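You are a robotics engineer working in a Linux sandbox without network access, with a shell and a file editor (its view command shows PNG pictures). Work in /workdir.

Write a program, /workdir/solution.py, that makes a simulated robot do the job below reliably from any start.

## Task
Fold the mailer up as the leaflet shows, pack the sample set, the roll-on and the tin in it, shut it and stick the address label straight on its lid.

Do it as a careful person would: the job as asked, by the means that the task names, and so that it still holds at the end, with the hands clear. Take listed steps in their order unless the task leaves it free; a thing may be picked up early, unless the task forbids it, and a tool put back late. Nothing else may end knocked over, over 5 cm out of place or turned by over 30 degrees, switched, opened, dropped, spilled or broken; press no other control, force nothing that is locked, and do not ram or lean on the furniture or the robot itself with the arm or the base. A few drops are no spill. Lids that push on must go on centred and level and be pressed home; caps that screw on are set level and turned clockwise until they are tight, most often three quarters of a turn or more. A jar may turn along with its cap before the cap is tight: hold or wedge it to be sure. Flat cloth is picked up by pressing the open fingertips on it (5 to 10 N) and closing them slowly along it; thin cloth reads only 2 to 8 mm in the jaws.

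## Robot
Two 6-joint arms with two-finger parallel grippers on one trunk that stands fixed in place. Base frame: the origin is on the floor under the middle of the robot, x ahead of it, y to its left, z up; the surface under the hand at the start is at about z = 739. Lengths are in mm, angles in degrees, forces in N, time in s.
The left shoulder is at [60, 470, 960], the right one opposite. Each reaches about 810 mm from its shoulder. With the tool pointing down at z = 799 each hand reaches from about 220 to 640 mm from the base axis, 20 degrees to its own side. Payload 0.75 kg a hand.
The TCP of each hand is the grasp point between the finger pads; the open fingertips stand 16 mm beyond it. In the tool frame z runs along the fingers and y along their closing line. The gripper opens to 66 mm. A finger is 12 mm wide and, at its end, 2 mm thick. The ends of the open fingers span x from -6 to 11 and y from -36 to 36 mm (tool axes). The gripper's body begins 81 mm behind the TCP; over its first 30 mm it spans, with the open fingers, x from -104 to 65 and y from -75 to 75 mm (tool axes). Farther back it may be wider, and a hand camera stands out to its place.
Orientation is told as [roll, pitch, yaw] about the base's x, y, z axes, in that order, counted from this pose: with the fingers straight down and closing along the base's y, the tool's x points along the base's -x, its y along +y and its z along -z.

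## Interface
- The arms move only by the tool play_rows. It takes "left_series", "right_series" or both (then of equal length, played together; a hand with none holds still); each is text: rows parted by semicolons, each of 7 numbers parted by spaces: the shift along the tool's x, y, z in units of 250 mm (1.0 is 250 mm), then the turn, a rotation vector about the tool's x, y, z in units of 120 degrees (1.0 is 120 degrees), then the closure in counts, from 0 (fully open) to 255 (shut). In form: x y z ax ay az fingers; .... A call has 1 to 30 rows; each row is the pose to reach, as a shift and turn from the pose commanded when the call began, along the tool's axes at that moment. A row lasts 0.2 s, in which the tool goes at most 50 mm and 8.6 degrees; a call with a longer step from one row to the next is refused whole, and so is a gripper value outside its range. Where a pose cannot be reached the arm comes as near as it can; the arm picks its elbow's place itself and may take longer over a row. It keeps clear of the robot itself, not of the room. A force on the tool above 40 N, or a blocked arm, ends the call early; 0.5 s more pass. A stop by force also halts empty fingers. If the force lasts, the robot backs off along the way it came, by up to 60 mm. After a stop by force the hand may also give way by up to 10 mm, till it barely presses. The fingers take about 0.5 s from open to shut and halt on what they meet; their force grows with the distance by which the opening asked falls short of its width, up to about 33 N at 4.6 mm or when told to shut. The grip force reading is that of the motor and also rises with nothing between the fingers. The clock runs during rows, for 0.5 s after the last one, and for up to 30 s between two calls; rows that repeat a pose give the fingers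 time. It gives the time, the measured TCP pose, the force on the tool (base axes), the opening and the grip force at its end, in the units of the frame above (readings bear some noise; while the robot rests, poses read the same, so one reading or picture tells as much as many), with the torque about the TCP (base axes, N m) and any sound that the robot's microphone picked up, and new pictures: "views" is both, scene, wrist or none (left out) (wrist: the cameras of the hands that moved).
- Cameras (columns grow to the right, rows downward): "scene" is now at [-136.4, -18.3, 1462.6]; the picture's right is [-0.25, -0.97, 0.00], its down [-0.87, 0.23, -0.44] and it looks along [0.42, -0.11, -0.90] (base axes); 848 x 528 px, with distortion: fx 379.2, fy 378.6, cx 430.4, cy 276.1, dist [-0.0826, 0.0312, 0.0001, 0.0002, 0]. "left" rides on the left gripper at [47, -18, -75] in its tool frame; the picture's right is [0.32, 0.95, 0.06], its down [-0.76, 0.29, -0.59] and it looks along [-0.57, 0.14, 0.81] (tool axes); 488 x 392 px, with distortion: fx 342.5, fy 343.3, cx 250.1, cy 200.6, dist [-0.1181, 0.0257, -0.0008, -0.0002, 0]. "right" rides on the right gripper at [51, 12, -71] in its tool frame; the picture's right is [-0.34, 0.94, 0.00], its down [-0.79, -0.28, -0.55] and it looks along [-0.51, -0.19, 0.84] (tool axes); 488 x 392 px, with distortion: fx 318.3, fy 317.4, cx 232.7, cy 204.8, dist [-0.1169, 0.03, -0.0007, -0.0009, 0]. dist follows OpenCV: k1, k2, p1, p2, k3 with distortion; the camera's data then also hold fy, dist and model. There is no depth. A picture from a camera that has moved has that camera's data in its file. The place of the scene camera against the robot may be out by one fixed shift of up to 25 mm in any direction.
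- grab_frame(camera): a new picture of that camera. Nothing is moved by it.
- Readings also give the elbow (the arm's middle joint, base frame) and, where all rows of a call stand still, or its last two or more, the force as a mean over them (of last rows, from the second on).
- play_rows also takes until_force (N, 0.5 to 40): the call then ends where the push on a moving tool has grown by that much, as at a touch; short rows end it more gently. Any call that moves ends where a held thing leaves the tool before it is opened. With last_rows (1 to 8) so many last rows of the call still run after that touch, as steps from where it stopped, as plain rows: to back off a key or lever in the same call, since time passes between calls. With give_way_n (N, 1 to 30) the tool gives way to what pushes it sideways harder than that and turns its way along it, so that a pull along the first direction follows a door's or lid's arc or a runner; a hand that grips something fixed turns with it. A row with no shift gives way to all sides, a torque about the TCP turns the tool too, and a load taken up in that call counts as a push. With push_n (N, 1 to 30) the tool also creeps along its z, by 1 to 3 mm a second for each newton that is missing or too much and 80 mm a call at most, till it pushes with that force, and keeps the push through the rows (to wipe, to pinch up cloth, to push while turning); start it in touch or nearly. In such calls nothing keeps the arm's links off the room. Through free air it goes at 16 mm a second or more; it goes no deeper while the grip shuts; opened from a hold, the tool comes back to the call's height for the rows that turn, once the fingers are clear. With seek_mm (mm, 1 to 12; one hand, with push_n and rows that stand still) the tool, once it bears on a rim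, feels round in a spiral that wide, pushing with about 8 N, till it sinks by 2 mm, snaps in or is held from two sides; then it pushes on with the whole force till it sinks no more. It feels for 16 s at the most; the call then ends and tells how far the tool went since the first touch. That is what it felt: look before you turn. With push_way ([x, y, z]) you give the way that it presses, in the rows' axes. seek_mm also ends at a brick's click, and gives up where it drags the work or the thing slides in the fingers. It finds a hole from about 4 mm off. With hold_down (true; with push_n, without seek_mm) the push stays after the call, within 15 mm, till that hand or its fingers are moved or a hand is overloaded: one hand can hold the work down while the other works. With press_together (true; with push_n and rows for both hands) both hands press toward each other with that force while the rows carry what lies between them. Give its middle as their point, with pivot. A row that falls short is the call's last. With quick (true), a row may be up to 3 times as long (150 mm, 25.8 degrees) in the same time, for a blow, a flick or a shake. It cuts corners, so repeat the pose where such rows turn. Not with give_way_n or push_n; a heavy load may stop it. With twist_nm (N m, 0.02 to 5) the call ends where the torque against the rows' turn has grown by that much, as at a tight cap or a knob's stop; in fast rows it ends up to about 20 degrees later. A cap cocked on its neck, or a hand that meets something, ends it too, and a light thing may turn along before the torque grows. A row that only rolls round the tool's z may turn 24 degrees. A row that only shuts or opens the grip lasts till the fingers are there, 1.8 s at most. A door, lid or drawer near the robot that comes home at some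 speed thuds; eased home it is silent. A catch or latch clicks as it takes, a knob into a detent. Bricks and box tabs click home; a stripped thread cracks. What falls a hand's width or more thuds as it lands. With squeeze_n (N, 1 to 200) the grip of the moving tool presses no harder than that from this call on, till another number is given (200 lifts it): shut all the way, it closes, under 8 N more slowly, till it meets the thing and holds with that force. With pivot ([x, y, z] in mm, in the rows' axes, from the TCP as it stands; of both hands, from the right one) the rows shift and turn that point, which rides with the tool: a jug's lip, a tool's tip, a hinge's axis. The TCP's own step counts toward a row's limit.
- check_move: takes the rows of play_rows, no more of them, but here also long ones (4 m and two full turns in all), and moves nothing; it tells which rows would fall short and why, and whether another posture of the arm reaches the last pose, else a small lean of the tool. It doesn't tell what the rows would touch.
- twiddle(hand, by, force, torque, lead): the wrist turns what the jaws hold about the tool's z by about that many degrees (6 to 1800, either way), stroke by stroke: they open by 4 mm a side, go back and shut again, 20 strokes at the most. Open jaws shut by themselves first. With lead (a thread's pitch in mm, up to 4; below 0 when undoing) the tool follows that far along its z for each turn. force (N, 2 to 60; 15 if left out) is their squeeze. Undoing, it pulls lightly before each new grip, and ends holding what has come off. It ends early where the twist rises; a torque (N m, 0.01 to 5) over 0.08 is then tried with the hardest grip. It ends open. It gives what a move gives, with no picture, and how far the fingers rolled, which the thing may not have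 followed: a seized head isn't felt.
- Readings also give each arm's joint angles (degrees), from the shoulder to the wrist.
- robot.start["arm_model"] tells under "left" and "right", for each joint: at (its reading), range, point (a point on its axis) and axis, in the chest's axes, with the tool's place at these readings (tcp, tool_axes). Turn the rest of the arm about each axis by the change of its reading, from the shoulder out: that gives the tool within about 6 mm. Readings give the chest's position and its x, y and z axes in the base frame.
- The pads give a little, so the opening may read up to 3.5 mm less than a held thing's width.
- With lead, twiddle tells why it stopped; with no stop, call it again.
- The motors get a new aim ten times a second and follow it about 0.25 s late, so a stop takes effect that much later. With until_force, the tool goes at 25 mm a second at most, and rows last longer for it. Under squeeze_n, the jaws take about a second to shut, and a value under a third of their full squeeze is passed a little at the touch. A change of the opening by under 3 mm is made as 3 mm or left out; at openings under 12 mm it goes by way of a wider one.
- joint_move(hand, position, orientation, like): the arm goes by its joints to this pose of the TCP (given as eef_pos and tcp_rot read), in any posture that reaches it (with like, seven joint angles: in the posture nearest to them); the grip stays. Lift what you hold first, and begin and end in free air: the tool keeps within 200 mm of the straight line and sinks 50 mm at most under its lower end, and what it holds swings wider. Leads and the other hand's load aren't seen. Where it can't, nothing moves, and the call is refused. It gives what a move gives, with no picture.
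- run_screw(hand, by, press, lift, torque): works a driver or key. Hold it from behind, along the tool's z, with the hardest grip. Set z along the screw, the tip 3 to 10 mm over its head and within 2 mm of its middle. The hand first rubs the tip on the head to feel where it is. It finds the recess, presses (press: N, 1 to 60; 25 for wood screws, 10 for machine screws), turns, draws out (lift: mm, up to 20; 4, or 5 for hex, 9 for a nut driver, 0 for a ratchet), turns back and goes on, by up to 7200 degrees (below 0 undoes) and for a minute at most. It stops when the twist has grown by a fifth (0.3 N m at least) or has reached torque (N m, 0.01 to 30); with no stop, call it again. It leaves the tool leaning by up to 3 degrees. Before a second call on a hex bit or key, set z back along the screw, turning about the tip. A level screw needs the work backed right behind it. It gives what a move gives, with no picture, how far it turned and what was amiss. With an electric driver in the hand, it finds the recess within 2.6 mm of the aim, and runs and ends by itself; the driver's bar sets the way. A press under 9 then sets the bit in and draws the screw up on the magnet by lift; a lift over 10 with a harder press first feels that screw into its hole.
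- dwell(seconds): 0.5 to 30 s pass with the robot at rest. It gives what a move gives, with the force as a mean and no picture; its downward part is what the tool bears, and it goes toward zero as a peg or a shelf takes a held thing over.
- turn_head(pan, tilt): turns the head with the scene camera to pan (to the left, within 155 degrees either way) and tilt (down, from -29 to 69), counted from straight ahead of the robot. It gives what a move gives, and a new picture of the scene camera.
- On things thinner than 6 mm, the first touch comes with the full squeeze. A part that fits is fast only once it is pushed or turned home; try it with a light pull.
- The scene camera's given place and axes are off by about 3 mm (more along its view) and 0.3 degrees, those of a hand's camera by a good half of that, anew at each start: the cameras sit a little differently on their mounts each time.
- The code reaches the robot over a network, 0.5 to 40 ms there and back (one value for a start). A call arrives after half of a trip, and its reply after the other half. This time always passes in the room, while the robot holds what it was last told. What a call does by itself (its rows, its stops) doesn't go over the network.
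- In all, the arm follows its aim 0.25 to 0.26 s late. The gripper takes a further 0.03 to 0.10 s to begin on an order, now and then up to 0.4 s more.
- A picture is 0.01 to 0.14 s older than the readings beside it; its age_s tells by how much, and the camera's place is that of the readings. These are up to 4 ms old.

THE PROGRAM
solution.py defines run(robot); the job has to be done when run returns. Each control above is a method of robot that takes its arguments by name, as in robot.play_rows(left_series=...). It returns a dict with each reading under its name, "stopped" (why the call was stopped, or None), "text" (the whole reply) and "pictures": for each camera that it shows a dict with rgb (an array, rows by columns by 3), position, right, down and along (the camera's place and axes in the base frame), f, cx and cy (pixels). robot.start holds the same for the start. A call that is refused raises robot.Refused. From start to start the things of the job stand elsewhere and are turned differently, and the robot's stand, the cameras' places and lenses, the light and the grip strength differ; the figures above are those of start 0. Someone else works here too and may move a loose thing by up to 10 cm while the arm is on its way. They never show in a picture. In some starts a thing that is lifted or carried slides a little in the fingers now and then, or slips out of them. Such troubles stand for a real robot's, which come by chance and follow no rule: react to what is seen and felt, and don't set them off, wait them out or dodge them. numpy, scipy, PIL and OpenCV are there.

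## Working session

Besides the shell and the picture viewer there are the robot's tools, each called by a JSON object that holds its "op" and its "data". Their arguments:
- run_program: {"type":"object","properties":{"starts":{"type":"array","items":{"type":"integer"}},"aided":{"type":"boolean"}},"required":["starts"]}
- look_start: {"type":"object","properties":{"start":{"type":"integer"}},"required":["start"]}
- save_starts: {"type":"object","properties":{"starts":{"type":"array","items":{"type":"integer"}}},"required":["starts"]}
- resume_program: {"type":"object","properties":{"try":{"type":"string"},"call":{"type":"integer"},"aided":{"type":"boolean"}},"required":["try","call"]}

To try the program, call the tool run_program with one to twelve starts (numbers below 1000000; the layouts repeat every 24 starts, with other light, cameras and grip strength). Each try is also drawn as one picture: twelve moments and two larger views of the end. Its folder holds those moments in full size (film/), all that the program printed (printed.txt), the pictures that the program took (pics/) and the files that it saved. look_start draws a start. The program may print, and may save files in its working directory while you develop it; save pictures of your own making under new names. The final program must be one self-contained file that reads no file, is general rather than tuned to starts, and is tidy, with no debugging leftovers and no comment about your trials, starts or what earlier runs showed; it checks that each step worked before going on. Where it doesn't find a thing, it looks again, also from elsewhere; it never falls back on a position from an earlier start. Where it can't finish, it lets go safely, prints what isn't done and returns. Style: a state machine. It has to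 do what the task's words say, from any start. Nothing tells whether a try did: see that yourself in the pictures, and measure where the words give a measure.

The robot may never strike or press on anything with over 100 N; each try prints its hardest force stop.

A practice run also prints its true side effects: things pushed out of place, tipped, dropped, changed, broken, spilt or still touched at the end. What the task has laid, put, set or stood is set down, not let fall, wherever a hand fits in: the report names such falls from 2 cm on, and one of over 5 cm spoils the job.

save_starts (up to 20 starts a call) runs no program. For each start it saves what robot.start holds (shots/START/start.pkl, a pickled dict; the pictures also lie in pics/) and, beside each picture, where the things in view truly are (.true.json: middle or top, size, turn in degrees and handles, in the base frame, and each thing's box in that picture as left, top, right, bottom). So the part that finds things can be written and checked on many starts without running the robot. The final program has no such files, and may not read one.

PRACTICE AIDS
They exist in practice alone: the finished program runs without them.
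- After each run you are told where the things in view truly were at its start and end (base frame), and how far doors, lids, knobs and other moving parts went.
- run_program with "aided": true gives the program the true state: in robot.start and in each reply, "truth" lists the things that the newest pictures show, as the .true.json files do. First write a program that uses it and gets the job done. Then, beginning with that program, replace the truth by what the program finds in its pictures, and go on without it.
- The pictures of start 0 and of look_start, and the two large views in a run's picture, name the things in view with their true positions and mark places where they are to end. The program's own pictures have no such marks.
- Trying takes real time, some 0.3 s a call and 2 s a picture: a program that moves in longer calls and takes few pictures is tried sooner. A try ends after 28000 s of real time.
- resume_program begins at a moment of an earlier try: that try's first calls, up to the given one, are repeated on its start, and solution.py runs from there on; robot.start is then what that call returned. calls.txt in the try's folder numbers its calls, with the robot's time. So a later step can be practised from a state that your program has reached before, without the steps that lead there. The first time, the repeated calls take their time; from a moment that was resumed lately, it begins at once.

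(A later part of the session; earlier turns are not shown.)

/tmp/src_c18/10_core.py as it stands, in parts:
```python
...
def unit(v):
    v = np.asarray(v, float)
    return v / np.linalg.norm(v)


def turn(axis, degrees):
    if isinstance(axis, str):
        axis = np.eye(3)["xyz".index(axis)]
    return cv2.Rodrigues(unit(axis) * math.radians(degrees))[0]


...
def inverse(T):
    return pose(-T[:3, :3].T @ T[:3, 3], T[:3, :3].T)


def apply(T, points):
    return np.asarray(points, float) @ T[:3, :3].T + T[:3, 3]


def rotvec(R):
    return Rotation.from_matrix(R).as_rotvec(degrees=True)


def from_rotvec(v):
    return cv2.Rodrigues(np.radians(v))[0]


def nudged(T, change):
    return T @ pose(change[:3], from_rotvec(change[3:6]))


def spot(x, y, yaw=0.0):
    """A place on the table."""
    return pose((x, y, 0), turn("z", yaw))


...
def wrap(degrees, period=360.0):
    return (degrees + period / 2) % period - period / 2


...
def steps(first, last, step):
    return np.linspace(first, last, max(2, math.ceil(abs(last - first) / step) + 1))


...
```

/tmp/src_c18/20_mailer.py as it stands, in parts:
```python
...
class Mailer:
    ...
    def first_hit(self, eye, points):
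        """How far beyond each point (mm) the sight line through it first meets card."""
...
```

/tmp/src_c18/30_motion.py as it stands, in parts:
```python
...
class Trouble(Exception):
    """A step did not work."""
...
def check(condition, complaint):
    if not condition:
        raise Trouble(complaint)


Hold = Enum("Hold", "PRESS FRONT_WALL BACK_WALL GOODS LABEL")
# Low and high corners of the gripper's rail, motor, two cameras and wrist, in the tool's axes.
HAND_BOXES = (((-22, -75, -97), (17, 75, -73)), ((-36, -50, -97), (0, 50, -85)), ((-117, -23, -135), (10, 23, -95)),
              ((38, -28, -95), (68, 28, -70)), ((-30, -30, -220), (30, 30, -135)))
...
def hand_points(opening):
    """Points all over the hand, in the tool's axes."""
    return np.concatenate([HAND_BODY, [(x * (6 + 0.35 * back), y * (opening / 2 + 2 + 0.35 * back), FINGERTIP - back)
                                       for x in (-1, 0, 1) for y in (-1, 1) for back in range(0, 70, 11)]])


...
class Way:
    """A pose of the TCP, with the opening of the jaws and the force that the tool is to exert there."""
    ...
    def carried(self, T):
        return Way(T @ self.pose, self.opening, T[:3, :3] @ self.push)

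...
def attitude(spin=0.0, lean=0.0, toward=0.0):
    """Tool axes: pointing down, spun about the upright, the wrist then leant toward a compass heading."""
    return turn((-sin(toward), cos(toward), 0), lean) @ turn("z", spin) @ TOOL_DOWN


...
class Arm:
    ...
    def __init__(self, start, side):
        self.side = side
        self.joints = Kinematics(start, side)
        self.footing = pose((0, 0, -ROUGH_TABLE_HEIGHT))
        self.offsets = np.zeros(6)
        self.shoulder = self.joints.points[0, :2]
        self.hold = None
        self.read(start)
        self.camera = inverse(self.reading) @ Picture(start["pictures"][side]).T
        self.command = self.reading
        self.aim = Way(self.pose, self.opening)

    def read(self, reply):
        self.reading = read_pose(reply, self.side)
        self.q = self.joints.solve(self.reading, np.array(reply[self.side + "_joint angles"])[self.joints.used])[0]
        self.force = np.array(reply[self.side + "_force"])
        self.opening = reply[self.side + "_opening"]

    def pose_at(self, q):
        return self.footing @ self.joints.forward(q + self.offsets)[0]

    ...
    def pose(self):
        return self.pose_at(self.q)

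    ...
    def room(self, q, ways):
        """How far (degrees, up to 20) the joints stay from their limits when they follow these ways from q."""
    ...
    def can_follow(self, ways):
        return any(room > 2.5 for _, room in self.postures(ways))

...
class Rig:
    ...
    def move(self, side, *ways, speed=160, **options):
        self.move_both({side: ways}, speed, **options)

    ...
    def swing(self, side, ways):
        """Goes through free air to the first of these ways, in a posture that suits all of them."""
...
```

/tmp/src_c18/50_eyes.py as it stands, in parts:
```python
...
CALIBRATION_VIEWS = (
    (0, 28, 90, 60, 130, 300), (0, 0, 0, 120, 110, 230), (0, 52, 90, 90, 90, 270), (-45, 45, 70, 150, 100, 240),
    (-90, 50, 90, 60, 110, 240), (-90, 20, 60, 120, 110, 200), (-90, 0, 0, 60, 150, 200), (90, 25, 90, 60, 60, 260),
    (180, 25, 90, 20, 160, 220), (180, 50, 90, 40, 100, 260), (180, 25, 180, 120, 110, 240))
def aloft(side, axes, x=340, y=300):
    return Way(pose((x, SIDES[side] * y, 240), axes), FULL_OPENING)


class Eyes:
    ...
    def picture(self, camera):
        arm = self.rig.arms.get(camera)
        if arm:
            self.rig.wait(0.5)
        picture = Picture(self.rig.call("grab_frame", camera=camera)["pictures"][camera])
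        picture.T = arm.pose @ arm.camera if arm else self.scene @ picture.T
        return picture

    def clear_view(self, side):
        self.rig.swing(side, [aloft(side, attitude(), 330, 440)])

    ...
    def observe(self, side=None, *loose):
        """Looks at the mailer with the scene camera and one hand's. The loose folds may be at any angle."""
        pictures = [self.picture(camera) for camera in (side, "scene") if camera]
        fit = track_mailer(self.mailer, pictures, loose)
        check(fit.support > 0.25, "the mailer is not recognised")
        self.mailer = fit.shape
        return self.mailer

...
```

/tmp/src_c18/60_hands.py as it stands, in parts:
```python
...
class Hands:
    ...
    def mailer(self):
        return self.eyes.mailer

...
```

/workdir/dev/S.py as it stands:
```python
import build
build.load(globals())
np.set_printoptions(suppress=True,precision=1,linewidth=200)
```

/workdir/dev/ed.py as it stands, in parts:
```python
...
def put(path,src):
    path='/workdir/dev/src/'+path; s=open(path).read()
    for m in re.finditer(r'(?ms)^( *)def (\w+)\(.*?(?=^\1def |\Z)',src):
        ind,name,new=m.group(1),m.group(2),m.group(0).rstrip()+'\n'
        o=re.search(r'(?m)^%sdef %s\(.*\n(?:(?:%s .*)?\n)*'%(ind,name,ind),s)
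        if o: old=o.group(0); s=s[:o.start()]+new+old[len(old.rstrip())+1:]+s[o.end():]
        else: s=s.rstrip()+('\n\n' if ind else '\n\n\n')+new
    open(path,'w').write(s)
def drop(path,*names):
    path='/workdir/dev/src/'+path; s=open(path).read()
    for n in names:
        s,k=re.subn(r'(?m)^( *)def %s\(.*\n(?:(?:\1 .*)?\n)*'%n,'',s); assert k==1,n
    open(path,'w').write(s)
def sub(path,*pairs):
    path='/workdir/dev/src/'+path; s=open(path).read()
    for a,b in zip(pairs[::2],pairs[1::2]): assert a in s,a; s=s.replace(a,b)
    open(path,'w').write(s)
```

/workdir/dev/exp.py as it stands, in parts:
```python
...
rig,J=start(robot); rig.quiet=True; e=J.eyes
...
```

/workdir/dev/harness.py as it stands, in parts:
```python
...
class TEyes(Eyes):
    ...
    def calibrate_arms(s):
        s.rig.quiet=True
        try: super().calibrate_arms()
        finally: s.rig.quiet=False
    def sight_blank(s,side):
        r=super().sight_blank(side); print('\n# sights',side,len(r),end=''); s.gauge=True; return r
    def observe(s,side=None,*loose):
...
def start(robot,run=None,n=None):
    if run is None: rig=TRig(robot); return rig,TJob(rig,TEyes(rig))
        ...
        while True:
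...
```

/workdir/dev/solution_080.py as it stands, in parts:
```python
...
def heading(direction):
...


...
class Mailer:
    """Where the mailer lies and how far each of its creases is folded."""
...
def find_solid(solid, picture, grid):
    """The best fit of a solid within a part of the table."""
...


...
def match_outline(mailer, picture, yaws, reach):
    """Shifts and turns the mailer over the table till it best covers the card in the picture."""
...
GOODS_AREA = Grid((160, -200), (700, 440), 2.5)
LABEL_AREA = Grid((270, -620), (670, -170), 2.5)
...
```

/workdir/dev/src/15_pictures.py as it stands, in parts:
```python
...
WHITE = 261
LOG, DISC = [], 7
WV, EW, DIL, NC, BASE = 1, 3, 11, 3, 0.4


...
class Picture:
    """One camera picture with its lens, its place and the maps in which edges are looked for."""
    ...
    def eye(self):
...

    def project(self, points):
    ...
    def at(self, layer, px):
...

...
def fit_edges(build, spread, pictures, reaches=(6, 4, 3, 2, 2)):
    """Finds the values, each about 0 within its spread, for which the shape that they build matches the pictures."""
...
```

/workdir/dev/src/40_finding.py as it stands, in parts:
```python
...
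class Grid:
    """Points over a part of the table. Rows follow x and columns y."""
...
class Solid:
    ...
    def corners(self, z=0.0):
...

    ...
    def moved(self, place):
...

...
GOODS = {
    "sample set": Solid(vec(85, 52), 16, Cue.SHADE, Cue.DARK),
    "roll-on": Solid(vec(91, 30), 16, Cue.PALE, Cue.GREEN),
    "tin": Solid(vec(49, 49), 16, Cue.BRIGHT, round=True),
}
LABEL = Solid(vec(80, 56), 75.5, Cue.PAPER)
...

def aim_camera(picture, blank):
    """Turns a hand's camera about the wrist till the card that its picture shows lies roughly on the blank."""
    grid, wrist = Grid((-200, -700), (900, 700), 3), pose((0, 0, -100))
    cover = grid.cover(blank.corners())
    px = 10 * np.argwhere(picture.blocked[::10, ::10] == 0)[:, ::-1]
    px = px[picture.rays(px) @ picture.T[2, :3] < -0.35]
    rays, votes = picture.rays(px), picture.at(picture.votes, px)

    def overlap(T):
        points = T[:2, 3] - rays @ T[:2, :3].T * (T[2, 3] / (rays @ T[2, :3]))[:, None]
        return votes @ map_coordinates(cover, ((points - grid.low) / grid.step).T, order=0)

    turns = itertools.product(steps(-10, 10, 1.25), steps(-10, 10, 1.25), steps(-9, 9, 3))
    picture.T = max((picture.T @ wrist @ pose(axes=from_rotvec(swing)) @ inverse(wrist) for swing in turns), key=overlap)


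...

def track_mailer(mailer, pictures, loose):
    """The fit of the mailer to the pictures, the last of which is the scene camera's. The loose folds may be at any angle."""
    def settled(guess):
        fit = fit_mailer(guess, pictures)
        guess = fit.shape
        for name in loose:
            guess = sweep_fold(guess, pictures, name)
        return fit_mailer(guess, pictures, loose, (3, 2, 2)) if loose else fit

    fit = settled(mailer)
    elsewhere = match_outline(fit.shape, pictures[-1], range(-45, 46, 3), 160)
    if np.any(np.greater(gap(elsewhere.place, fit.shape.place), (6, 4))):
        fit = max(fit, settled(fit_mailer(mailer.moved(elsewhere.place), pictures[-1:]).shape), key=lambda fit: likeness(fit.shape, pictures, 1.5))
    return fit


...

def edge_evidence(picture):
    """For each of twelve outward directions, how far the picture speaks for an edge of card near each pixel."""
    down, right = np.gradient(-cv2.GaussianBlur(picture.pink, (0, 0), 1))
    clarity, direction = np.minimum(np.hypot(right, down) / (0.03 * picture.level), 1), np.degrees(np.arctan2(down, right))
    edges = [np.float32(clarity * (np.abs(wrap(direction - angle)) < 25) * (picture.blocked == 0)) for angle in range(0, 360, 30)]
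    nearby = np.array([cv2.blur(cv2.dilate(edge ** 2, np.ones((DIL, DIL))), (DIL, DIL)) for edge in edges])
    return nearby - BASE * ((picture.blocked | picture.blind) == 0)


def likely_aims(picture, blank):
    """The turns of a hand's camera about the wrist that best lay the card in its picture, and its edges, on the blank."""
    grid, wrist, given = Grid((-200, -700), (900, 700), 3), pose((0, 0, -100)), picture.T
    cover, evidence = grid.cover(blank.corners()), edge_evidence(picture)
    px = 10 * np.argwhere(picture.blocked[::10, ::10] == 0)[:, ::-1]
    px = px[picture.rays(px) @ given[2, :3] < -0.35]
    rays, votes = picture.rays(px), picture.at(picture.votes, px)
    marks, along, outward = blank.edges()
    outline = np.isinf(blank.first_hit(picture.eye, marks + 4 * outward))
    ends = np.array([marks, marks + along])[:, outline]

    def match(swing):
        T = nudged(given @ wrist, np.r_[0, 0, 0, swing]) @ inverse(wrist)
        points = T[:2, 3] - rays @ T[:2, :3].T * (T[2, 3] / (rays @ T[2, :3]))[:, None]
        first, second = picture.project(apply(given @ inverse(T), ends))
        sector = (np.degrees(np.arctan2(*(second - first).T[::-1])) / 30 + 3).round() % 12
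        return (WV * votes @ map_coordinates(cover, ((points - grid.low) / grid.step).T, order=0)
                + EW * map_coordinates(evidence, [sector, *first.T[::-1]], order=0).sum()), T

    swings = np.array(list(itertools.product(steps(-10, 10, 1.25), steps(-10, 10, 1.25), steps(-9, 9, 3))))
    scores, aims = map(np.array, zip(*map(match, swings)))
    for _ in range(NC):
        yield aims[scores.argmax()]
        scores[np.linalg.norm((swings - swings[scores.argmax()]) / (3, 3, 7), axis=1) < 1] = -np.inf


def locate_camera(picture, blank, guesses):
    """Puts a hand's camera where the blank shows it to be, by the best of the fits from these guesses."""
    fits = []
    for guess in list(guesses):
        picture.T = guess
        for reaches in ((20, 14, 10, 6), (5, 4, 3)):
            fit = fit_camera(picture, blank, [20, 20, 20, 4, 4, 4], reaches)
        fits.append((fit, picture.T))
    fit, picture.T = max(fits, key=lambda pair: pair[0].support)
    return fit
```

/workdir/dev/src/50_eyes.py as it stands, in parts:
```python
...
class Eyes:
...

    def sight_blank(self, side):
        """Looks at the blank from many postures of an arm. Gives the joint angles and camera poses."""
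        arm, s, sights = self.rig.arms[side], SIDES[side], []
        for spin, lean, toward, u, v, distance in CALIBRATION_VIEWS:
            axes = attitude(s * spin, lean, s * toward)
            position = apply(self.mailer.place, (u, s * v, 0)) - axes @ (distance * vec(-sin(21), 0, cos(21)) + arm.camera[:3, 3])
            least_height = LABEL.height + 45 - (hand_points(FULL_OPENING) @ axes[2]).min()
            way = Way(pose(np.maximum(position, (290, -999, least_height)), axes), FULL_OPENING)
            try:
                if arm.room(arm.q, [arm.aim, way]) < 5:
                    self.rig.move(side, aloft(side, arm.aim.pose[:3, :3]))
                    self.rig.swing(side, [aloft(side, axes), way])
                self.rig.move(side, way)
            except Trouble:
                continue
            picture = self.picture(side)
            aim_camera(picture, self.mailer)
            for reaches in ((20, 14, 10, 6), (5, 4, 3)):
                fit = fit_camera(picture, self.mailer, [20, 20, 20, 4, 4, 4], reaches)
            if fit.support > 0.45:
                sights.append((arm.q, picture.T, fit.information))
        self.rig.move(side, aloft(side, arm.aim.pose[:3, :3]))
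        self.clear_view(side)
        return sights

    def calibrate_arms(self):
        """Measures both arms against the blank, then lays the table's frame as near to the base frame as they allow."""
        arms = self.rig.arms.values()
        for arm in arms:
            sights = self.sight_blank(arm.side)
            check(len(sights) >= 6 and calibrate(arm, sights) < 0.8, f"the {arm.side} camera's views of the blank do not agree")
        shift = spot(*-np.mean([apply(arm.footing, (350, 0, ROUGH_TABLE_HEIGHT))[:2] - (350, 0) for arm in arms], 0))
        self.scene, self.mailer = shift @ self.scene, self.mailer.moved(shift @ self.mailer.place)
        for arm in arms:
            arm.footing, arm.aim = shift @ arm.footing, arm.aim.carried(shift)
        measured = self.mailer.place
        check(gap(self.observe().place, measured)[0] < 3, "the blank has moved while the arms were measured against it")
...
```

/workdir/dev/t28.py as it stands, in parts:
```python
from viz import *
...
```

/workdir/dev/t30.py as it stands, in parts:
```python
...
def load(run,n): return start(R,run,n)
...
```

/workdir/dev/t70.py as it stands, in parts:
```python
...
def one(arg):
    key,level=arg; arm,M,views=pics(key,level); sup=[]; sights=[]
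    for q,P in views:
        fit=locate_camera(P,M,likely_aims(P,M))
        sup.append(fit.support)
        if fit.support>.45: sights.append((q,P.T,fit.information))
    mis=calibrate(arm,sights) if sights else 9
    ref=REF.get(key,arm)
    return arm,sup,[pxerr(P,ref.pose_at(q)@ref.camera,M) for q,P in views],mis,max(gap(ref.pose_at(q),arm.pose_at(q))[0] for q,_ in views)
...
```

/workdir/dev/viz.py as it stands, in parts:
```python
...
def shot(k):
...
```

```bash
cd /workdir/dev; cat src/70_carrying.py
```

```text
# ---------------------------------------------------------------- the goods and the label

TABLE = Grid((190, -200), (700, 460), 4)
GOODS_SQUEEZE = 12
PACKING_RAKES = (15, 21, 9)
PARKING_RAKES = (20, 10, 30, 0, 40, -15)
# Leans, and spins against their heading, at which the pads and not the fingers' smooth sides bear on a top: surely, and barely.
SLIDING_ATTITUDES = (((28, 35, 42), (180, 0, -90)), ((50, 62), (90, -90)))
SLIDING_FORCE = 10
PACKING_WIDTH = 152
PACKING_MIDDLE = 1
PACKING_TILT = 15
LABEL_SPOT = (2, -17)
LABEL_FREE_END = 26.7
PEELING_LEANS = range(65, 10, -5)
LID_HEIGHT = 72


def room_around(polygons):
    """How far (mm) each cell of the table is from the nearest of these outlines."""
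    return np.minimum(cv2.distanceTransform(1 - TABLE.cover(polygons), cv2.DIST_L2, 5) * TABLE.step, 99)


def room_for(solid, yaw, room):
    """The least room under the solid, for each cell of the table on which it might be set."""
    footprint = Grid((-64, -64), (65, 65), TABLE.step).cover([solid.moved(spot(0, 0, yaw)).corners()])
    return cv2.erode(np.float32(room), footprint)


def unwound(place):
    """The heading of a place, counted within the range through which the left wrist can roll."""
    return wrap(heading(place[:3, 0]) + 30) - 30


def lies_about(solid, place):
    """Whether a solid lies as near to a place as it could be put."""
    distance, angle = gap(solid.place, place)
    return distance < 10 and (solid.round or abs(wrap(angle, 180)) < 12)


def overstep(solid):
    """How far (mm) one of the packed goods juts into the room that the lid's wings and tuck flap need."""
    u, v, _ = solid.corners().T
    return max(np.abs(v).max() - 83, -u.min() - 52)


def swept(outlines, *places):
    """The outlines at many stages of a slide through these places."""
    return [apply(blend(a, b, t), np.insert(outline, 2, 0, 1))
            for a, b in zip(places, places[1:]) for t in np.linspace(0, 1, 12) for outline in outlines]


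class Carrying(Hands):
    """The left hand's work with the goods."""

    def plan_parking(self, needed, wanted):
        """The moves that get all goods out of the room that is needed now and, if they can, out of that wanted later."""
        points, needed, wanted = TABLE.points(), room_around(needed), room_around(wanted)
        to_leaflet = -15 - apply(inverse(self.eyes.leaflet), points)[..., 1]
        awkward = (np.interp(points[..., 0], (266, 274, 500, 540), (9000, 70, 20, 0)) + 9000 * (to_leaflet < 36)
                   + np.interp(apply(inverse(self.eyes.table_edge), points)[..., 1], (-50, -33, -29), (0, 30, 9000)))

        def in_the_way(solid):
            under = TABLE.cover([solid.corners()]) > 0
            return 9000 * (needed[under].min(initial=99) < 7) + 1500 * (wanted[under].min(initial=99) < 7)

        def spots(solid, others):
            room = np.minimum.reduce([needed, room_around(other.corners() for other in others) - 4, to_leaflet])
            for yaw, least_x in ((90, 0), (125, 305), (130, 592)):
                reach = np.linalg.norm(TABLE.xy + 60 * vec(cos(yaw), sin(yaw)) - self.arms["left"].shoulder, axis=-1)
                cost = (100 + awkward + 9000 * (points[..., 0] < least_x) + np.interp(reach, (450, 560, 572, 580), (0, 80, 300, 9000))
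                        + np.interp(room_for(solid, yaw, room), (0, 7, 14, 30), (9000, 900, 30, 0))
                        + np.interp(room_for(solid, yaw, wanted), (8, 14), (1500, 0)))
                if cost.min() < 9000:
                    yield cost.min(), spot(*TABLE.xy.reshape(-1, 2)[cost.argmin()], yaw)

        def plans(waiting, parked):
            yield sum(map(in_the_way, waiting.values())), []
            for name, solid in waiting.items():
                rest = {key: other for key, other in waiting.items() if key != name}
                for cost, place in spots(solid, [*rest.values(), *parked]):
                    more, moves = cheapest(plans(rest, [*parked, solid.moved(place)]))
                    yield cost + more, moves if lies_about(solid, place) else [(name, place), *moves]

        return cheapest(plans(self.eyes.goods, []))[1]

    def grasp(self, solid, rake):
        axes = attitude() @ turn("y", rake)
        return fingertip_at((0, 0, 3 + 6 * abs(sin(rake))), axes, min(solid.size[1] + 16, FULL_OPENING)).carried(solid.place)

    def viewpoint(self, way):
        """Back from a way and tipped, so that the hand's camera sees all that will lie between the fingers."""
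        return Way(way.pose @ pose((0, 0, -160), turn("y", 12)) @ pose((0, 0, 75)), FULL_OPENING)

    def turning(self, solid, place, rake, point):
        """The ways that turn a grasped solid, at a point in the air, till it lies as at this place."""
        return [self.grasp(solid.moved(pose(point, turn("z", yaw))), rake) for yaw in np.linspace(unwound(solid.place), unwound(place), 3)]

    def choose_grasp(self, name, solid, rakes, onward):
        """The hand's yaw against the solid, and its rake, with which it can be taken and carried along the onward ways."""
        arm, options = self.arms["left"], []
        yaws = itertools.product(range(0, 360, 20), [0]) if solid.round else itertools.product((0, 180), (0, -10, 10))
        for (yaw, skew), (rank, rake) in itertools.product(yaws, enumerate(rakes)):
            turned = solid.turned(yaw + skew)
            way = self.grasp(turned, rake)
            clearance = min(self.clearance(way, name), self.clearance(self.viewpoint(way), name))
            if clearance > 4 and arm.angles_for(way.pose, vec(30, 50, 70, 0, 50, 30 + unwound(turned.place)))[1] < 1:
                ways = [self.viewpoint(way), way, *onward(turned, rake)]
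                turning = sum(gap(a.pose, b.pose)[1] for a, b in zip(ways, ways[1:]))
                options.append((rank + abs(skew) + turning / 60 - min(clearance, 15), (yaw + skew, rake), ways))
        options.sort(key=lambda option: option[0])
        return next((choice for _, choice, ways in options if self.can_come_over(*ways)), None)

    def can_come_over(self, way, *then):
        return self.arms["left"].can_follow([self.station("left", way), self.round_lid("left", way), way, *then])

    def come_over(self, way, *then):
        """Takes the hand from its station to a way, round the mailer's upright lid."""
        self.prepare("left", self.round_lid("left", way), way, *then)
        self.rig.move("left", self.round_lid("left", way), way)

    def look_closely(self, name):
        """Finds one of the goods with the left hand's camera, or else from elsewhere. Tells if it lay as expected."""
        expected, picture = self.eyes.goods[name], self.eyes.picture("left")
        found = self.eyes.search_near(expected, picture, 40)
        if not found:
            self.leave("left", self.round_lid("left", self.arms["left"].aim))
        self.eyes.goods[name] = found or self.eyes.seek(name, expected, GOODS_AREA, "left", picture)
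        return found

    def draw_nearer(self, name, rakes, onward):
        """Slides one of the goods with the fingertips to where it can be grasped, and gives that grasp."""
        solid, arm = self.eyes.goods[name], self.arms["left"]
        start = solid.place[:3, 3]
        low = [corners for corners in self.mailer.corners() if corners[:, 2].min() < 20]
        room = room_around(low + [other.corners() for key, other in self.eyes.goods.items() if key != name])
        toward = heading(arm.shoulder - start[:2])

        def suits(goal, distance):
            stops = [solid.moved(blend(solid.place, goal, 1 + miss / distance)) for miss in (-12, 0)]
            return (room[TABLE.cover(swept([solid.outline], solid.place, goal)[4:]) > 0].min(initial=99) > 2
                    and apply(inverse(self.eyes.table_edge), goal[:3, 3])[1] < -35
                    and all(self.choose_grasp(name, stop, rakes, onward) for stop in stops))

        def touches(goal, leans, spins):
            """The fingertips on its middle or, where that is too near the robot's deck, on its far end."""
            far_end = max(apply(solid.place, np.outer((-1, 1), (solid.size[0] / 2 - 12, 0, 0))), key=lambda end: end[0])
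            for point in np.add((start - 9 * unit(goal[:3, 3] - start), far_end), (0, 0, solid.height + 2)):
                for lean, spin, way in itertools.product(leans, spins, (toward, toward - 25, 95, 75, 45, 0)):
                    yield fingertip_at(point, attitude(way + spin, lean, way))

        def slides():
            swerves = (0, -25, 25, -50, 50, -90, 90, -135, 135, 180)
            for attitudes, distance, swerve in itertools.product(SLIDING_ATTITUDES, range(30, 181, 25), swerves):
                goal = spot(distance * cos(toward + swerve), distance * sin(toward + swerve)) @ solid.place
                for way in touches(goal, *attitudes) if suits(goal, distance) else ():
                    there = way.carried(goal @ inverse(solid.place))
                    ways = [way.raised(110), *(way.toward(there, t) for t in np.linspace(0, 1, 5)), there.raised(60)]
                    if min(self.clearance(way, name) for way in ways) > 6 and self.can_come_over(*ways) and arm.keeps_wrist_bent(ways):
                        yield goal, ways

        goal, ways = next(slides(), (None, None))
        check(ways, f"the {name} lies where it cannot be grasped")
        self.come_over(*ways)
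        self.touch_down({"left": ways[1]}, SLIDING_FORCE)
        self.drag(["left"], solid.place, goal, SLIDING_FORCE)
        self.eyes.goods[name] = solid.moved(goal)
        self.leave("left", arm.aim.raised(5), arm.aim.raised(60), self.round_lid("left", arm.aim.raised(60)))
        return self.choose_grasp(name, self.eyes.goods[name], rakes, onward)

    def pick_up(self, name, rakes, onward):
        """Shuts the fingers on one of the goods. Gives the ways from there on."""
        arm, choice = self.arms["left"], self.choose_grasp(name, self.eyes.goods[name], rakes, onward)
        yaw, rake = choice or self.draw_nearer(name, rakes, onward)
        expected = self.eyes.goods[name]
        way = self.grasp(expected.turned(yaw), rake)
        self.come_over(self.viewpoint(way), way, *onward(expected.turned(yaw), rake))
        seen = self.look_closely(name)
        check(seen and gap(seen.place, expected.place)[0] < 25, f"the {name} does not lie where it was")
        way = self.grasp(seen.turned(yaw), rake)
        path = [way.opened(0) for way in (way, *onward(seen.turned(yaw), rake))]
        check(self.clearance(way, name) > 2 and arm.room(arm.q, [arm.aim, *path]) > 1, f"the {name} needs another grasp")
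        self.rig.move("left", way.raised(30))
        self.rig.move("left", way.raised(8), way, speed=60)
        check(arm.lag[2] < 6, f"the fingers do not pass the {name}")
        self.rig.move("left", path[0], squeeze_n=GOODS_SQUEEZE)
        self.rig.wait(1)
        check(abs(arm.opening - seen.size[1]) < 7, f"the {name} is not between the fingers")
        return path

    def carry(self, name, path):
        """Carries what the fingers hold to the end of a path and lets go. If the hand is stopped, it sets it back."""
        arm, solid = self.arms["left"], self.eyes.goods[name]
        width, arm.hold = arm.opening, Hold.GOODS
        for reached, way in enumerate(path[1:]):
            try:
                self.rig.move("left", way, speed=120 if reached < len(path) - 3 else 50)
                check(arm.opening > width / 2, f"the {name} has slipped out of the fingers")
            except Trouble:
                arm.hold = None
                self.rig.move("left", *[Way(arm.pose)] * 5)
                if arm.opening > width / 2:
                    self.rig.move("left", *path[reached::-1], speed=60)
                self.eyes.goods[name] = solid.moved(pose((*arm.pose[:2, 3], 0), solid.place[:3, :3]))
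                raise
        arm.hold = None
        self.rig.move("left", path[-1].opened(width + 5.5), squeeze_n=FULL_SQUEEZE)

    def park(self, name, place):
        def onward(solid, rake):
            there = self.grasp(solid.moved(place), rake)
            middle = np.clip((solid.place + place)[:2, 3] / 2, (380, 0), (470, 400))
            return [self.grasp(solid, rake).raised(30), *self.turning(solid, place, rake, (*middle, 30)), *map(there.raised, (30, 8, -1))]

        self.carry(name, self.pick_up(name, PARKING_RAKES, onward))
        self.eyes.goods[name] = self.eyes.goods[name].moved(place)
        way = self.arms["left"].aim
        self.rig.move("left", way.raised(30), self.viewpoint(way))
        if self.look_closely(name):
            self.leave("left", self.round_lid("left", self.viewpoint(way)))

    def next_lane(self, width):
        """Where in the mailer the next of the goods is let go. Beside a wall it is tilted, to keep the hand off that wall."""
        spans = sorted((solid.corners()[:, 1].min(), solid.corners()[:, 1].max()) for solid in self.eyes.packed.values())
        bounds = [-PACKING_WIDTH / 2, *itertools.chain(*spans), PACKING_WIDTH / 2]
        low, high = max(zip(bounds[::2], bounds[1::2]), key=lambda free: free[1] - free[0])
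        if high - low < width + 11:
            return pose((0, 0, CARD + max(solid.height for solid in self.eyes.packed.values())), turn("z", 180))
        middle = max(high - width / 2, low + width / 2, key=abs) if len(self.eyes.goods) > 1 else (low + high) / 2
        side, tilt = np.sign(middle), np.interp(abs(middle) + width / 2, (54, PACKING_WIDTH / 2), (0, PACKING_TILT))
        return pose((PACKING_MIDDLE, middle - side * width / 2, CARD), turn("x", side * tilt)) @ spot(0, side * width / 2, 180)

    def pack(self, name):
        lane = self.next_lane(self.eyes.goods[name].size[1])

        def onward(solid, rake):
            place, lifted = self.mailer.place @ lane, self.grasp(solid, rake).raised(30)
            there, beside = self.grasp(solid.moved(place), rake), apply(self.mailer.place, (-50, 222, 125))
            return [lifted, lifted.shifted((0, max(0, beside[1] - solid.place[1, 3]), 95)), *self.turning(solid, place, rake, beside),
                    there.shifted((-8, 0, 100)), *map(there.raised, (85, 8, -1))]

        self.carry(name, self.pick_up(name, PACKING_RAKES, onward))
        self.eyes.packed[name] = self.eyes.goods.pop(name).moved(spot(*lane[:2, 3]))
        self.rig.move("left", *map(self.arms["left"].aim.raised, (25, 90)))
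        self.look_inside()

    def overlooking(self):
        return self.tip((-15, 35, 195), attitude(180) @ turn("y", 24), FULL_OPENING)

    def look_inside(self):
        self.rig.move("left", self.overlooking())
        self.eyes.look_inside()
        self.leave("left", self.overlooking())

    def draw_inward(self, name):
        """While one hand holds the mailer, the other's fingertips slide one of the packed goods off the walls."""
        solid = self.eyes.packed[name]
        (u, v), yaw, limit = solid.place[:2, 3], heading(solid.place[:3, 0]), (PACKING_WIDTH - solid.size[1]) / 2 - 5
        side = "left" if v > 0 else "right"
        goal = spot(max(u, solid.size[0] / 2 - 45), np.clip(v, -limit, limit), yaw - (not solid.round) * np.clip(wrap(yaw, 180), -10, 10))
        axes = turn("x", SIDES[side] * np.interp(abs(v), (0, 50, 70), (-15, 0, 10))) @ attitude(180) @ turn("y", PACKING_RAKES[0])
        way = self.tip((np.clip(u, -8, 4), np.clip(v, -72, 72), CARD + solid.height + 2), axes)
        beside = way.shifted((-40, SIDES[side] * 150, 110))
        self.hold_wall_top(OTHER[side])
        self.prepare(side, beside, way.raised(110), way)
        self.rig.move(side, beside)
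        self.touch_down({side: way}, 6)
        self.drag([side], self.mailer.place @ solid.place, self.mailer.place @ goal)
        self.eyes.packed[name] = solid.moved(goal)
        self.leave(side, *map(self.arms[side].aim.raised, (5, 110)), beside)
        self.release(OTHER[side])
        self.prepare("left", self.overlooking())
        self.look_inside()


class Labelling(Hands):
    """Takes the label off its feeder and sticks it on the lid."""

    lean = None
    laid = False

    def laying(self, u, z, opening=0.0):
        return self.tip((LABEL_SPOT[0] + u, LABEL_SPOT[1], z), attitude(-90, 62, 180), opening)

    def dabbing(self, u):
        return self.tip((LABEL_SPOT[0] + u, LABEL_SPOT[1], LID_HEIGHT + 1), attitude(-90, 30, 90))

    def inspect_label(self):
        """Looks at the label in the right hand with the left hand's camera. Gives how it is shifted and turned in the fingers."""
        arm = self.arms["right"]
        pinch = arm.pose @ pose((0, 0, FINGERTIP), attitude(-90, 90, 180).T)
        fit = fit_held_label(self.eyes.label, pinch, self.eyes.picture("left"))
        if fit.support < 0.5:
            arm.hold = None
            raise Trouble("the label is not in the fingers")
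        return spot(*fit.values[:3])

    def peeling(self, lean):
        """The ways that come under the label's free end, bend it up till it is pinched, and draw it off."""
        axes, label, bent = attitude(-90, lean, 180), self.eyes.label, np.interp(lean, (15, 65), (74, 18))

        def lifting(bend, gap=0.0):
            edge = vec(LABEL_FREE_END * (1 - cos(bend)) - LABEL.size[0] / 2, 0, label.height + LABEL_FREE_END * sin(bend))
            opening = np.interp(bent - bend, (0, 18, 58), (0, 24, 50))
            return fingertip_at(edge + axes @ (0, -gap, LABEL.size[0] / 2 - LABEL_GRIP), axes, opening, -1).carried(label.place)

        under, shut = lifting(0, 8), lifting(bent)
        away = [shut.shifted(label.place[:3, :3] @ shift) for shift in ((-10, 0, 2), (-20, 0, 16), (-26, 0, 66))]
        return [shut.withdrawn(40).raised(30).opened(FULL_OPENING), under.withdrawn(25), under], [*map(lifting, steps(0, bent, 6)), shut], away

    def pinch(self):
        """Pinches the label's free end. The hand lies as flat as the robot's deck and the arm's reach allow."""
        def suits(lean):
            ways = sum(self.peeling(lean), [])
            ways.insert(0, self.station("right", ways[0]))
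            return min(map(self.clearance, ways)) > 0 and arm.can_follow(ways) and arm.keeps_wrist_bent(ways)

        arm = self.arms["right"]
        self.lean = next(filter(suits, PEELING_LEANS), None)
        check(self.lean, "the label is out of reach")
        near, pinch, away = self.peeling(self.lean)
        self.prepare("right", *near, *pinch, *away)
        self.rig.move("right", near[0])
        seen = self.eyes.search_near(self.eyes.label, self.eyes.picture("right"), 30)
        check(seen, "the label is no longer where it was")
        self.eyes.label = self.eyes.label.moved(blend(self.eyes.label.place, seen.place, 0.5))
        near, pinch, _ = self.peeling(self.lean)
        self.rig.move("right", *near[1:], speed=80)
        try:
            self.rig.move("right", *pinch, speed=30)
        finally:
            arm.hold = Hold.LABEL if arm.opening < 5 else None
        check(arm.hold, "the fingers have not shut on the label")

    def peel(self):
        self.rig.move("right", *self.peeling(self.lean)[-1], speed=30)

    def stick(self):
        """The right hand lays the label on the lid, and lets go once the left hand has pressed the far end on."""
        arm, keys = self.arms["right"], ((-20, 150), (-20, 128), (-20, 115), (-23, 98), (-26, 88), (-28, 79))
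        down = [self.laying(*key) for key in keys]
        self.prepare("left", self.dabbing(25).withdrawn(105), self.dabbing(25))
        self.rig.move("left", self.dabbing(25).withdrawn(105))
        self.eyes.observe("left")
        if arm.room(arm.q, [arm.aim, *down]) < 2:
            self.rig.swing("right", [self.station("right", down[0]), *down])
        self.rig.move("right", *(self.laying(*key) for key in keys[:2]))
        pinch = self.mailer.place @ spot(LABEL_SPOT[0] - LABEL_GRIP, LABEL_SPOT[1])
        correction = pinch @ inverse(self.inspect_label()) @ inverse(pinch)

        def laying(*key):
            return self.laying(*key).carried(correction)

        self.rig.move("right", *(laying(*key) for key in keys[1:]), speed=30)
        self.dab(25)
        self.rig.move("right", laying(-28, 80, 6), laying(-28, 82, 14), laying(-28, 82, 14))
        arm.hold, self.laid = None, True
        self.rig.move("right", laying(-45, 82, 14), speed=20)
        self.leave("right", laying(-45, 150, 14))
        self.rig.move("left", self.arms["left"].aim.raised(12))

    def smooth(self):
        """Presses the laid label on along its length. Gives where it lies on the mailer."""
        above = Way(self.dabbing(0).pose @ pose((32, 0, -120)))
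        if gap(self.arms["left"].pose, self.dabbing(0).pose)[0] > 50:
            self.prepare("left", above, self.dabbing(0))
            self.rig.move("left", above)
        for u in (0, -27):
            self.dab(u)
            self.rig.move("left", self.dabbing(u).raised(12))
        self.rig.move("left", above)
        self.eyes.observe("left", "lid")
        expected = replace(self.eyes.label, place=self.mailer.place @ spot(*LABEL_SPOT), height=LID_HEIGHT)
        seen = self.eyes.search_near(expected, self.eyes.picture("left"), 40)
        self.leave("left", above)
        seen = seen or self.eyes.search_near(expected, self.eyes.picture("scene"), 40)
        check(seen, "the label is not seen on the lid")
        return inverse(self.mailer.place) @ seen.place

    def dab(self, u):
        way = self.dabbing(u)
        self.rig.move("left", way.raised(11), way.raised(3), way, way.pushing((0, 0, -5)), speed=80)
```

```bash
cd /workdir/dev; cat > e_.py <<'EOF'
from ed import *
sub('15_pictures.py',"LOG, DISC = [], 7\n","","WV, EW, DIL, NC, BASE = 1, 3, 11, 3, 0.4\n","")
drop('40_finding.py','edge_evidence','likely_aims','locate_camera')
s=open('src/40_finding.py').read()
a,b=s.index('def aim_camera'),s.index('def track_mailer')
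s=s[:a]+'''def edge_evidence(picture):
    """For each of twelve outward directions, how far the picture speaks for an edge of the card near each pixel."""
    down, right = np.gradient(-cv2.GaussianBlur(picture.pink, (0, 0), 1))
    clarity = np.minimum(np.hypot(right, down) / (0.03 * picture.level), 1) ** 2 * (picture.blocked == 0)
    direction = np.degrees(np.arctan2(down, right))
    edges = [np.float32(clarity * (np.abs(wrap(direction - angle)) < 25)) for angle in range(0, 360, 30)]
    nearby = np.array([cv2.blur(cv2.dilate(edge, np.ones((11, 11))), (11, 11)) for edge in edges])
    return nearby - 0.4 * ((picture.blocked | picture.blind) == 0)


def likely_aims(picture, blank):
    """The poses of a hand's camera, turned about the wrist, that best lay the card and its edges on the blank."""
    grid, wrist, given = Grid((-200, -700), (900, 700), 3), pose((0, 0, -100)), picture.T
    cover, evidence = grid.cover(blank.corners()), edge_evidence(picture)
    px = 10 * np.argwhere(picture.blocked[::10, ::10] == 0)[:, ::-1]
    px = px[picture.rays(px) @ given[2, :3] < -0.35]
    rays, votes = picture.rays(px), picture.at(picture.votes, px)
    marks, along, outward = blank.edges()
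    outline = np.array([marks, marks + along])[:, np.isinf(blank.first_hit(picture.eye, marks + 4 * outward))]

    def match(T):
        points = T[:2, 3] - rays @ T[:2, :3].T * (T[2, 3] / (rays @ T[2, :3]))[:, None]
        first, second = picture.project(apply(given @ inverse(T), outline))
        sector = (np.degrees(np.arctan2(*(second - first).T[::-1])) / 30 + 3).round() % 12
        return (votes @ map_coordinates(cover, ((points - grid.low) / grid.step).T, order=0)
                + 3 * map_coordinates(evidence, [sector, *first.T[::-1]], order=0).sum())

    swings = np.array(list(itertools.product(steps(-10, 10, 1.25), steps(-10, 10, 1.25), steps(-9, 9, 3))))
    aims = [given @ wrist @ pose(axes=from_rotvec(swing)) @ inverse(wrist) for swing in swings]
    scores = vec(*map(match, aims))
    for _ in range(4):
        yield aims[scores.argmax()]
        scores[np.linalg.norm((swings - swings[scores.argmax()]) / (3, 3, 7), axis=1) < 1] = -np.inf


def fit_camera(picture, blank, spread, reaches):
    """Puts the picture's camera where the blank shows it to be. A seventh value of the spread lets the blank turn."""
    given = picture.T
    fit = fit_edges(lambda change: blank.moved(given @ inverse(nudged(given, change)) @ blank.place @ spot(0, 0, sum(change[6:]))),
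                    spread, [picture], reaches)
    picture.T = nudged(given, fit.values)
    return fit


def locate_camera(picture, blank):
    """Where the blank shows a hand's camera to be, and the fit that says so."""
    found = []
    for aim in likely_aims(picture, blank):
        picture.T = aim
        for reaches in ((20, 14, 10, 6), (5, 4, 3)):
            fit = fit_camera(picture, blank, [20, 20, 20, 4, 4, 4], reaches)
        found.append((picture.T, fit))
        if fit.support > 0.55:
            break
    return max(found, key=lambda option: option[1].support)


def calibrate(arm, sights):
    """Corrects the arm's model by where its camera was seen to be. Sights that disagree with the others are left out."""
    spread = np.r_[[2.0] * 6, 15, 15, 15, 0.15, 0.15, 0.3, 1.5, 1.5, 2, 0.2, 0.2, 0.2]
    floor = np.diag([0.3, 0.3, 0.3, 0.1, 0.1, 0.1]) ** 2
    sights = [(q, seen, np.linalg.cholesky(np.linalg.inv(2 * np.linalg.inv(information + 1e-4 * np.eye(6)) + floor)).T)
              for q, seen, information in sights]

    def misfit(q, seen, weight):
        error = inverse(seen) @ arm.pose_at(q) @ arm.camera
        return weight @ np.r_[error[:3, 3], rotvec(error[:3, :3])]

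    def misfits(correction):
        arm.correct(correction)
        return np.concatenate([misfit(*sight) for sight in sights] + [correction / spread])

    while len(sights) >= 5:
        arm.correct(least_squares(misfits, NO_CORRECTION, loss="soft_l1", f_scale=2, x_scale=spread).x)
        discord = [np.linalg.norm(misfit(*sight)) for sight in sights]
        if max(discord) < 6:
            arm.aim = Way(arm.pose, arm.aim.opening)
            return
        del sights[np.argmax(discord)]
    arm.correct(NO_CORRECTION)
    raise Trouble(f"the {arm.side} camera's views of the blank do not agree")


'''+s[b:]
open('src/40_finding.py','w').write(s.rstrip()+'\n')
sub('30_motion.py',
"""        self.footing = pose((0, 0, -ROUGH_TABLE_HEIGHT))
        self.offsets = np.zeros(6)
""","",
"""        self.camera = inverse(self.reading) @ Picture(start["pictures"][side]).T
""","""        self.mount = inverse(self.reading) @ Picture(start["pictures"][side]).T
        self.correct(NO_CORRECTION)
""",
"""    def pose_at(self, q):
""",'''    def correct(self, correction):
        """Sets by how much the joints, the arm's footing and its camera's mount differ from the robot's own model."""
        middle = spot(350, 0)
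        self.offsets = correction[:6]
        self.footing = nudged(middle, correction[6:]) @ inverse(middle) @ pose((0, 0, -ROUGH_TABLE_HEIGHT))
        self.camera = nudged(self.mount, correction[12:])

    def pose_at(self, q):
''',
'Hold = Enum("Hold", "PRESS FRONT_WALL BACK_WALL GOODS LABEL")\n','Hold = Enum("Hold", "PRESS FRONT_WALL BACK_WALL GOODS LABEL")\nNO_CORRECTION = np.zeros(18)\n')
put('50_eyes.py','''
    def sight_blank(self, side):
        """Looks at the blank from many postures of an arm. Gives the joint angles and camera poses."""
        arm, s, sights = self.rig.arms[side], SIDES[side], []
        for spin, lean, toward, u, v, distance in CALIBRATION_VIEWS:
            axes = attitude(s * spin, lean, s * toward)
            position = apply(self.mailer.place, (u, s * v, 0)) - axes @ (distance * vec(-sin(21), 0, cos(21)) + arm.camera[:3, 3])
            least, nearer = (290, -999, LABEL.height + 45 - (hand_points(FULL_OPENING) @ axes[2]).min()), unit((*arm.shoulder - position[:2], 0))
            ways = [Way(pose(np.maximum(position + shift * nearer, least), axes), FULL_OPENING) for shift in range(0, 121, 30)]
            way = next((way for way in ways if arm.can_follow([way])), ways[-1])
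            try:
                if arm.room(arm.q, [arm.aim, way]) < 5:
                    self.rig.move(side, aloft(side, arm.aim.pose[:3, :3]))
                    self.rig.swing(side, [aloft(side, axes), way])
                self.rig.move(side, way)
            except Trouble:
                continue
            seen, fit = locate_camera(self.picture(side), self.mailer)
            if fit.support > 0.33:
                sights.append((arm.q, seen, fit.information))
        self.rig.move(side, aloft(side, arm.aim.pose[:3, :3]))
        self.clear_view(side)
        return sights
    def calibrate_arms(self):
        """Measures both arms against the blank, then lays the table's frame as near to the base frame as they allow."""
        arms, measured = self.rig.arms.values(), self.mailer.place
        for arm in arms:
            arm.correct(NO_CORRECTION)
            arm.aim = Way(arm.pose, arm.aim.opening)
            calibrate(arm, self.sight_blank(arm.side))
        check(gap(self.observe().place, measured)[0] < 3, "the blank has moved while the arms were measured against it")
        shift = spot(*-np.mean([apply(arm.footing, (350, 0, ROUGH_TABLE_HEIGHT))[:2] - (350, 0) for arm in arms], 0))
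        self.scene, self.mailer = shift @ self.scene, self.mailer.moved(shift @ self.mailer.place)
        for arm in arms:
            arm.footing, arm.aim = shift @ arm.footing, arm.aim.carried(shift)
''')
EOF
python3 e_.py
python3 - <<'EOF'
s=open('/workdir/dev/harness.py').read()
s=s.replace("""        finally: s.rig.quiet=False
    def sight""","""        finally: s.rig.quiet=False
        s.gauge=True; s.observe()
    def sight""").replace("len(r),end=''); s.gauge=True; return r","len(r),end=''); return r")
open('/workdir/dev/harness.py','w').write(s)
s=open('/workdir/dev/t70.py').read()
s=s.replace("fit=locate_camera(P,M,likely_aims(P,M))","P.T,fit=locate_camera(P,M)").replace("if fit.support>.45: sights","if fit.support>.33: sights").replace("    mis=calibrate(arm,sights) if sights else 9\n","    arm.mount=arm.camera; mis=0\n    try: calibrate(arm,sights)\n    except Trouble: print('FAILS',key,level)\n")
open('/workdir/dev/t70.py','w').write(s)
EOF
time python3 t70.py "[None]"; cat exp_full.py; cp exp_full.py exp.py; cat loader.py; diff loader.py ../solution.py
```

```text
FAILS 87_307l None
None n 356 right 345 right+accepted 345 wrong+accepted 2 max wrong support 0.48 | 87_101r:6/10,2.8 87_307l:1/6,0.0
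import S; S.TRIES=4; TEyes.cheat=False
rig,J=start(robot); J.run(); print('\nEND',J.state)
import sys, traceback, shutil
sys.path.insert(0,'/workdir/dev')
def run(robot):
    env={'robot':robot}
    out=open('out.txt','w',buffering=1); old=sys.stdout; sys.stdout=out
    src=open('/workdir/dev/exp.py').read(); open('exp.py','w').write(src)
    import build; open('built.py','w').write(build.text())
    try: exec(compile('from harness import *\n'+src,'exp','exec'),env)
    except Exception: traceback.print_exc(file=out)
    try: env["rig"].call("grab_frame",camera="scene")
    except Exception: pass
    sys.stdout=old; out.close()
real	1m54.842s
user	3m20.782s
sys	0m2.616s
```

```bash
cd /workdir/dev; cat t25.py | head -40; cat build.py; grep -l "find_solid" t*.py | tr '\n' ' '; head -3 t28.py
```

```text
# tracker evaluation: t25.py glob [only-loose]
from viz import *
from harness import short,iv
import sys,time
sup=[];tt=[];n=0
for run in sorted(sum((glob.glob('../runs/'+g) for g in sys.argv[1].split(',')),[])):
  try: O=observations(run[8:])
  except IndexError: continue
  for o in O:
    if not o['true'] or o['true'][0][2,2]<.99 or o['true'][0][2,3]>8 or len(sys.argv)>2 and not eval(sys.argv[2]): continue
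    Ps,prior,T,o=load_obs(o); t=time.time(); f=track_mailer(prior,Ps,o['loose']); M=f.shape; tt.append(time.time()-t); sup.append(f.support); d=inverse(T.place)@M.place
    bad=['%s %.0f>%.0f(%.0f)'%(short(n),prior.folds[n],M.folds[n],T.folds[n]) for n in {*o['loose'],'front wall','back wall','lid'} if n in o['fresh'] and abs(M.folds[n]-T.folds[n])>4]
    if bad or np.abs(d[:2,3]).max()>2.6 or abs(heading(d[:3,0]))>1.5 or f.support<.45: print(run[9:].replace('_start','/'),o['n'],o['by'],iv([*d[:2,3],heading(d[:3,0])]),'s%.2f'%f.support,*bad,flush=True)
print(len(sup),'support',np.percentile(sup,(0,5,50)).round(2),'time',np.percentile(tt,(50,100)).round(1))
import glob,sys
def text(): return '\n\n'.join(open(f).read().rstrip('\n')+'\n' for f in sorted(glob.glob('/workdir/dev/src/[0-9]*.py')))
def load(env,d='/workdir/dev/src'):
    for f in sorted(glob.glob(d+'/[0-9]*.py')): exec(compile(open(f).read(),f,'exec'),env)
if __name__=='__main__': open('/workdir/solution.py','w').write(text())
t62.py from viz import *
from harness import showp,iv
P=K('058_start4','552'); d=P.d; t=d['truth']['address label']; print(t)
```

```bash
cd /workdir/dev; cat > t75.py <<'EOF'
# goods and label search on start shots, new src against solution_080.   t75.py old|new
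import sys,os
from viz import *
import viz
if sys.argv[1]=='old': exec(open('solution_080.py').read()); 
out={}
for k in eval(sys.argv[2]):
    st,tr,tz=shot(k); P=Picture(st['pictures']['scene']); P.T=pose((0,0,-739))@P.T
    blank=match_outline(Mailer(spot(320,0)),P,range(-60,61,4),320); fit=fit_camera(P,blank,[20,20,20,.25,.25,.25,4],(8,6,4,3,2,2)); d=blank.place[:2,3]-tr['mailer']['centre'][:2]
    out[k,'blank']=(fit.support,abs(wrap(heading(blank.place[:3,0])+fit.values[6]-tr['mailer']['yaw']-90)))
    for n,g in {**GOODS,'address label':LABEL}.items():
        if n in tr: f=find_solid(g,P,GOODS_AREA if n in GOODS else LABEL_AREA); out[k,n]=(f.support,np.linalg.norm(f.shape.place[:2,3]-d-tr[n]['centre'][:2]))
pickle.dump(out,open(f'/tmp/g_{sys.argv[1]}.pkl','wb'))
EOF
(timeout 560 python3 t75.py old "[291,244,226,240,287,*range(250,280)]" & timeout 560 python3 t75.py new "[291,244,226,240,287,*range(250,280)]"; wait); python3 - <<'EOF'
import pickle,numpy as np
a,b=(pickle.load(open(f'/tmp/g_{w}.pkl','rb')) for w in ('old','new'))
for k in a:
    if abs(a[k][0]-b[k][0])>.04 or (a[k][1]<8)!=(b[k][1]<8): print(k,'%.2f %.0f -> %.2f %.0f'%(*a[k],*b[k]))
print(len(a),np.mean([v[0] for v in a.values()]),np.mean([v[0] for v in b.values()]))
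EOF
```

```text
(291, 'blank') 0.60 0 -> 0.66 0
(291, 'roll-on') 0.69 1 -> 0.77 0
(291, 'tin') 0.61 1 -> 0.77 1
(244, 'blank') 0.44 0 -> 0.63 0
(244, 'roll-on') 0.84 3 -> 0.92 3
(244, 'address label') 0.74 4 -> 0.82 3
(226, 'blank') 0.47 0 -> 0.67 0
(240, 'roll-on') 0.88 2 -> 0.72 3
(240, 'tin') 0.88 2 -> 0.92 1
(251, 'address label') 0.81 2 -> 0.77 2
(252, 'roll-on') 0.94 1 -> 0.64 1
(254, 'roll-on') 0.82 2 -> 0.77 1
(254, 'tin') 0.94 1 -> 0.86 1
(255, 'roll-on') 0.84 1 -> 0.68 2
(256, 'address label') 0.83 2 -> 0.89 2
(257, 'sample set') 0.66 2 -> 0.56 2
(257, 'roll-on') 0.72 1 -> 0.87 2
(258, 'roll-on') 0.73 5 -> 0.60 5
(261, 'address label') 0.77 1 -> 0.82 1
(263, 'roll-on') 0.88 1 -> 0.75 1
(264, 'roll-on') 0.88 1 -> 0.42 2
(265, 'blank') 0.67 0 -> 0.72 0
(266, 'tin') 0.87 2 -> 0.93 2
(267, 'roll-on') 0.70 4 -> 0.76 4
(269, 'roll-on') 0.71 1 -> 0.83 1
(269, 'address label') 0.86 1 -> 0.92 2
(271, 'address label') 0.73 2 -> 0.78 1
(273, 'roll-on') 0.84 0 -> 0.59 4
(273, 'tin') 0.87 0 -> 0.82 2
(274, 'address label') 0.59 2 -> 0.54 2
(275, 'roll-on') 0.87 1 -> 0.76 2
(276, 'roll-on') 0.86 0 -> 0.60 1
(278, 'tin') 0.91 1 -> 0.75 2
(278, 'address label') 0.76 2 -> 0.83 3
(279, 'blank') 0.70 0 -> 0.75 0
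(279, 'address label') 0.79 1 -> 0.84 2
175 0.7837693539627663 0.7799966780571874
```

```bash
cd /workdir/dev; (timeout 570 python3 t25.py "079_start84,079_start86,079_start88" > o1 & timeout 570 python3 t25.py "079_start9*" > o2; wait); cat o1 o2
```

```text
79/84 387 raise_side:410 -1,-2,0 s0.60 rwt 35>37(50)
79/84 462 raise_side:410 0,-2,0 s0.60 lwt 35>35(49)
79/84 485 put_in_place:198 0,-3,0 s0.75
79/86 324 raise_side:410 -1,-1,0 s0.66 rwt 35>37(49)
79/86 401 raise_side:410 0,-1,0 s0.65 lwt 35>38(50)
79/86 601 shut:245 0,-1,0 s0.79 tf 58>42(58)
79/86 617 press_lid:496 0,0,0 s0.71 tf 89>121(88)
79/88 324 raise_side:410 0,-1,0 s0.64 rwt 35>37(51)
79/88 399 raise_side:410 0,1,0 s0.67 lwt 35>38(49)
79/88 593 shut:245 0,0,0 s0.71 tf 56>41(57)
79/88 609 press_lid:496 0,0,0 s0.67 tf 89>120(88)
209 support [0.5 0.6 0.7] time [0.3 3. ]
79/90 326 raise_side:410 0,-1,1 s0.64 rwt 35>28(52)
79/90 400 raise_side:410 0,0,0 s0.68 lwt 35>35(50)
79/90 593 shut:245 1,-1,-1 s0.70 tf 56>42(58)
79/90 609 press_lid:496 0,-1,0 s0.72 tf 89>120(88)
79/94 340 raise_side:410 -1,-1,0 s0.64 rwt 35>38(51)
79/94 415 raise_side:410 0,1,0 s0.63 lwt 35>37(50)
79/94 609 shut:245 0,0,0 s0.78 tf 57>43(58)
79/94 625 press_lid:496 1,0,0 s0.74 tf 89>120(88)
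79/95 344 twist:368 1,0,0 s0.58 rfe 90>89(84)
79/95 363 raise_side:410 0,0,0 s0.69 rwt 35>37(50)
79/95 438 raise_side:410 0,-1,0 s0.65 lwt 35>38(50)
204 support [0.5 0.6 0.7] time [0.3 2.7]
```

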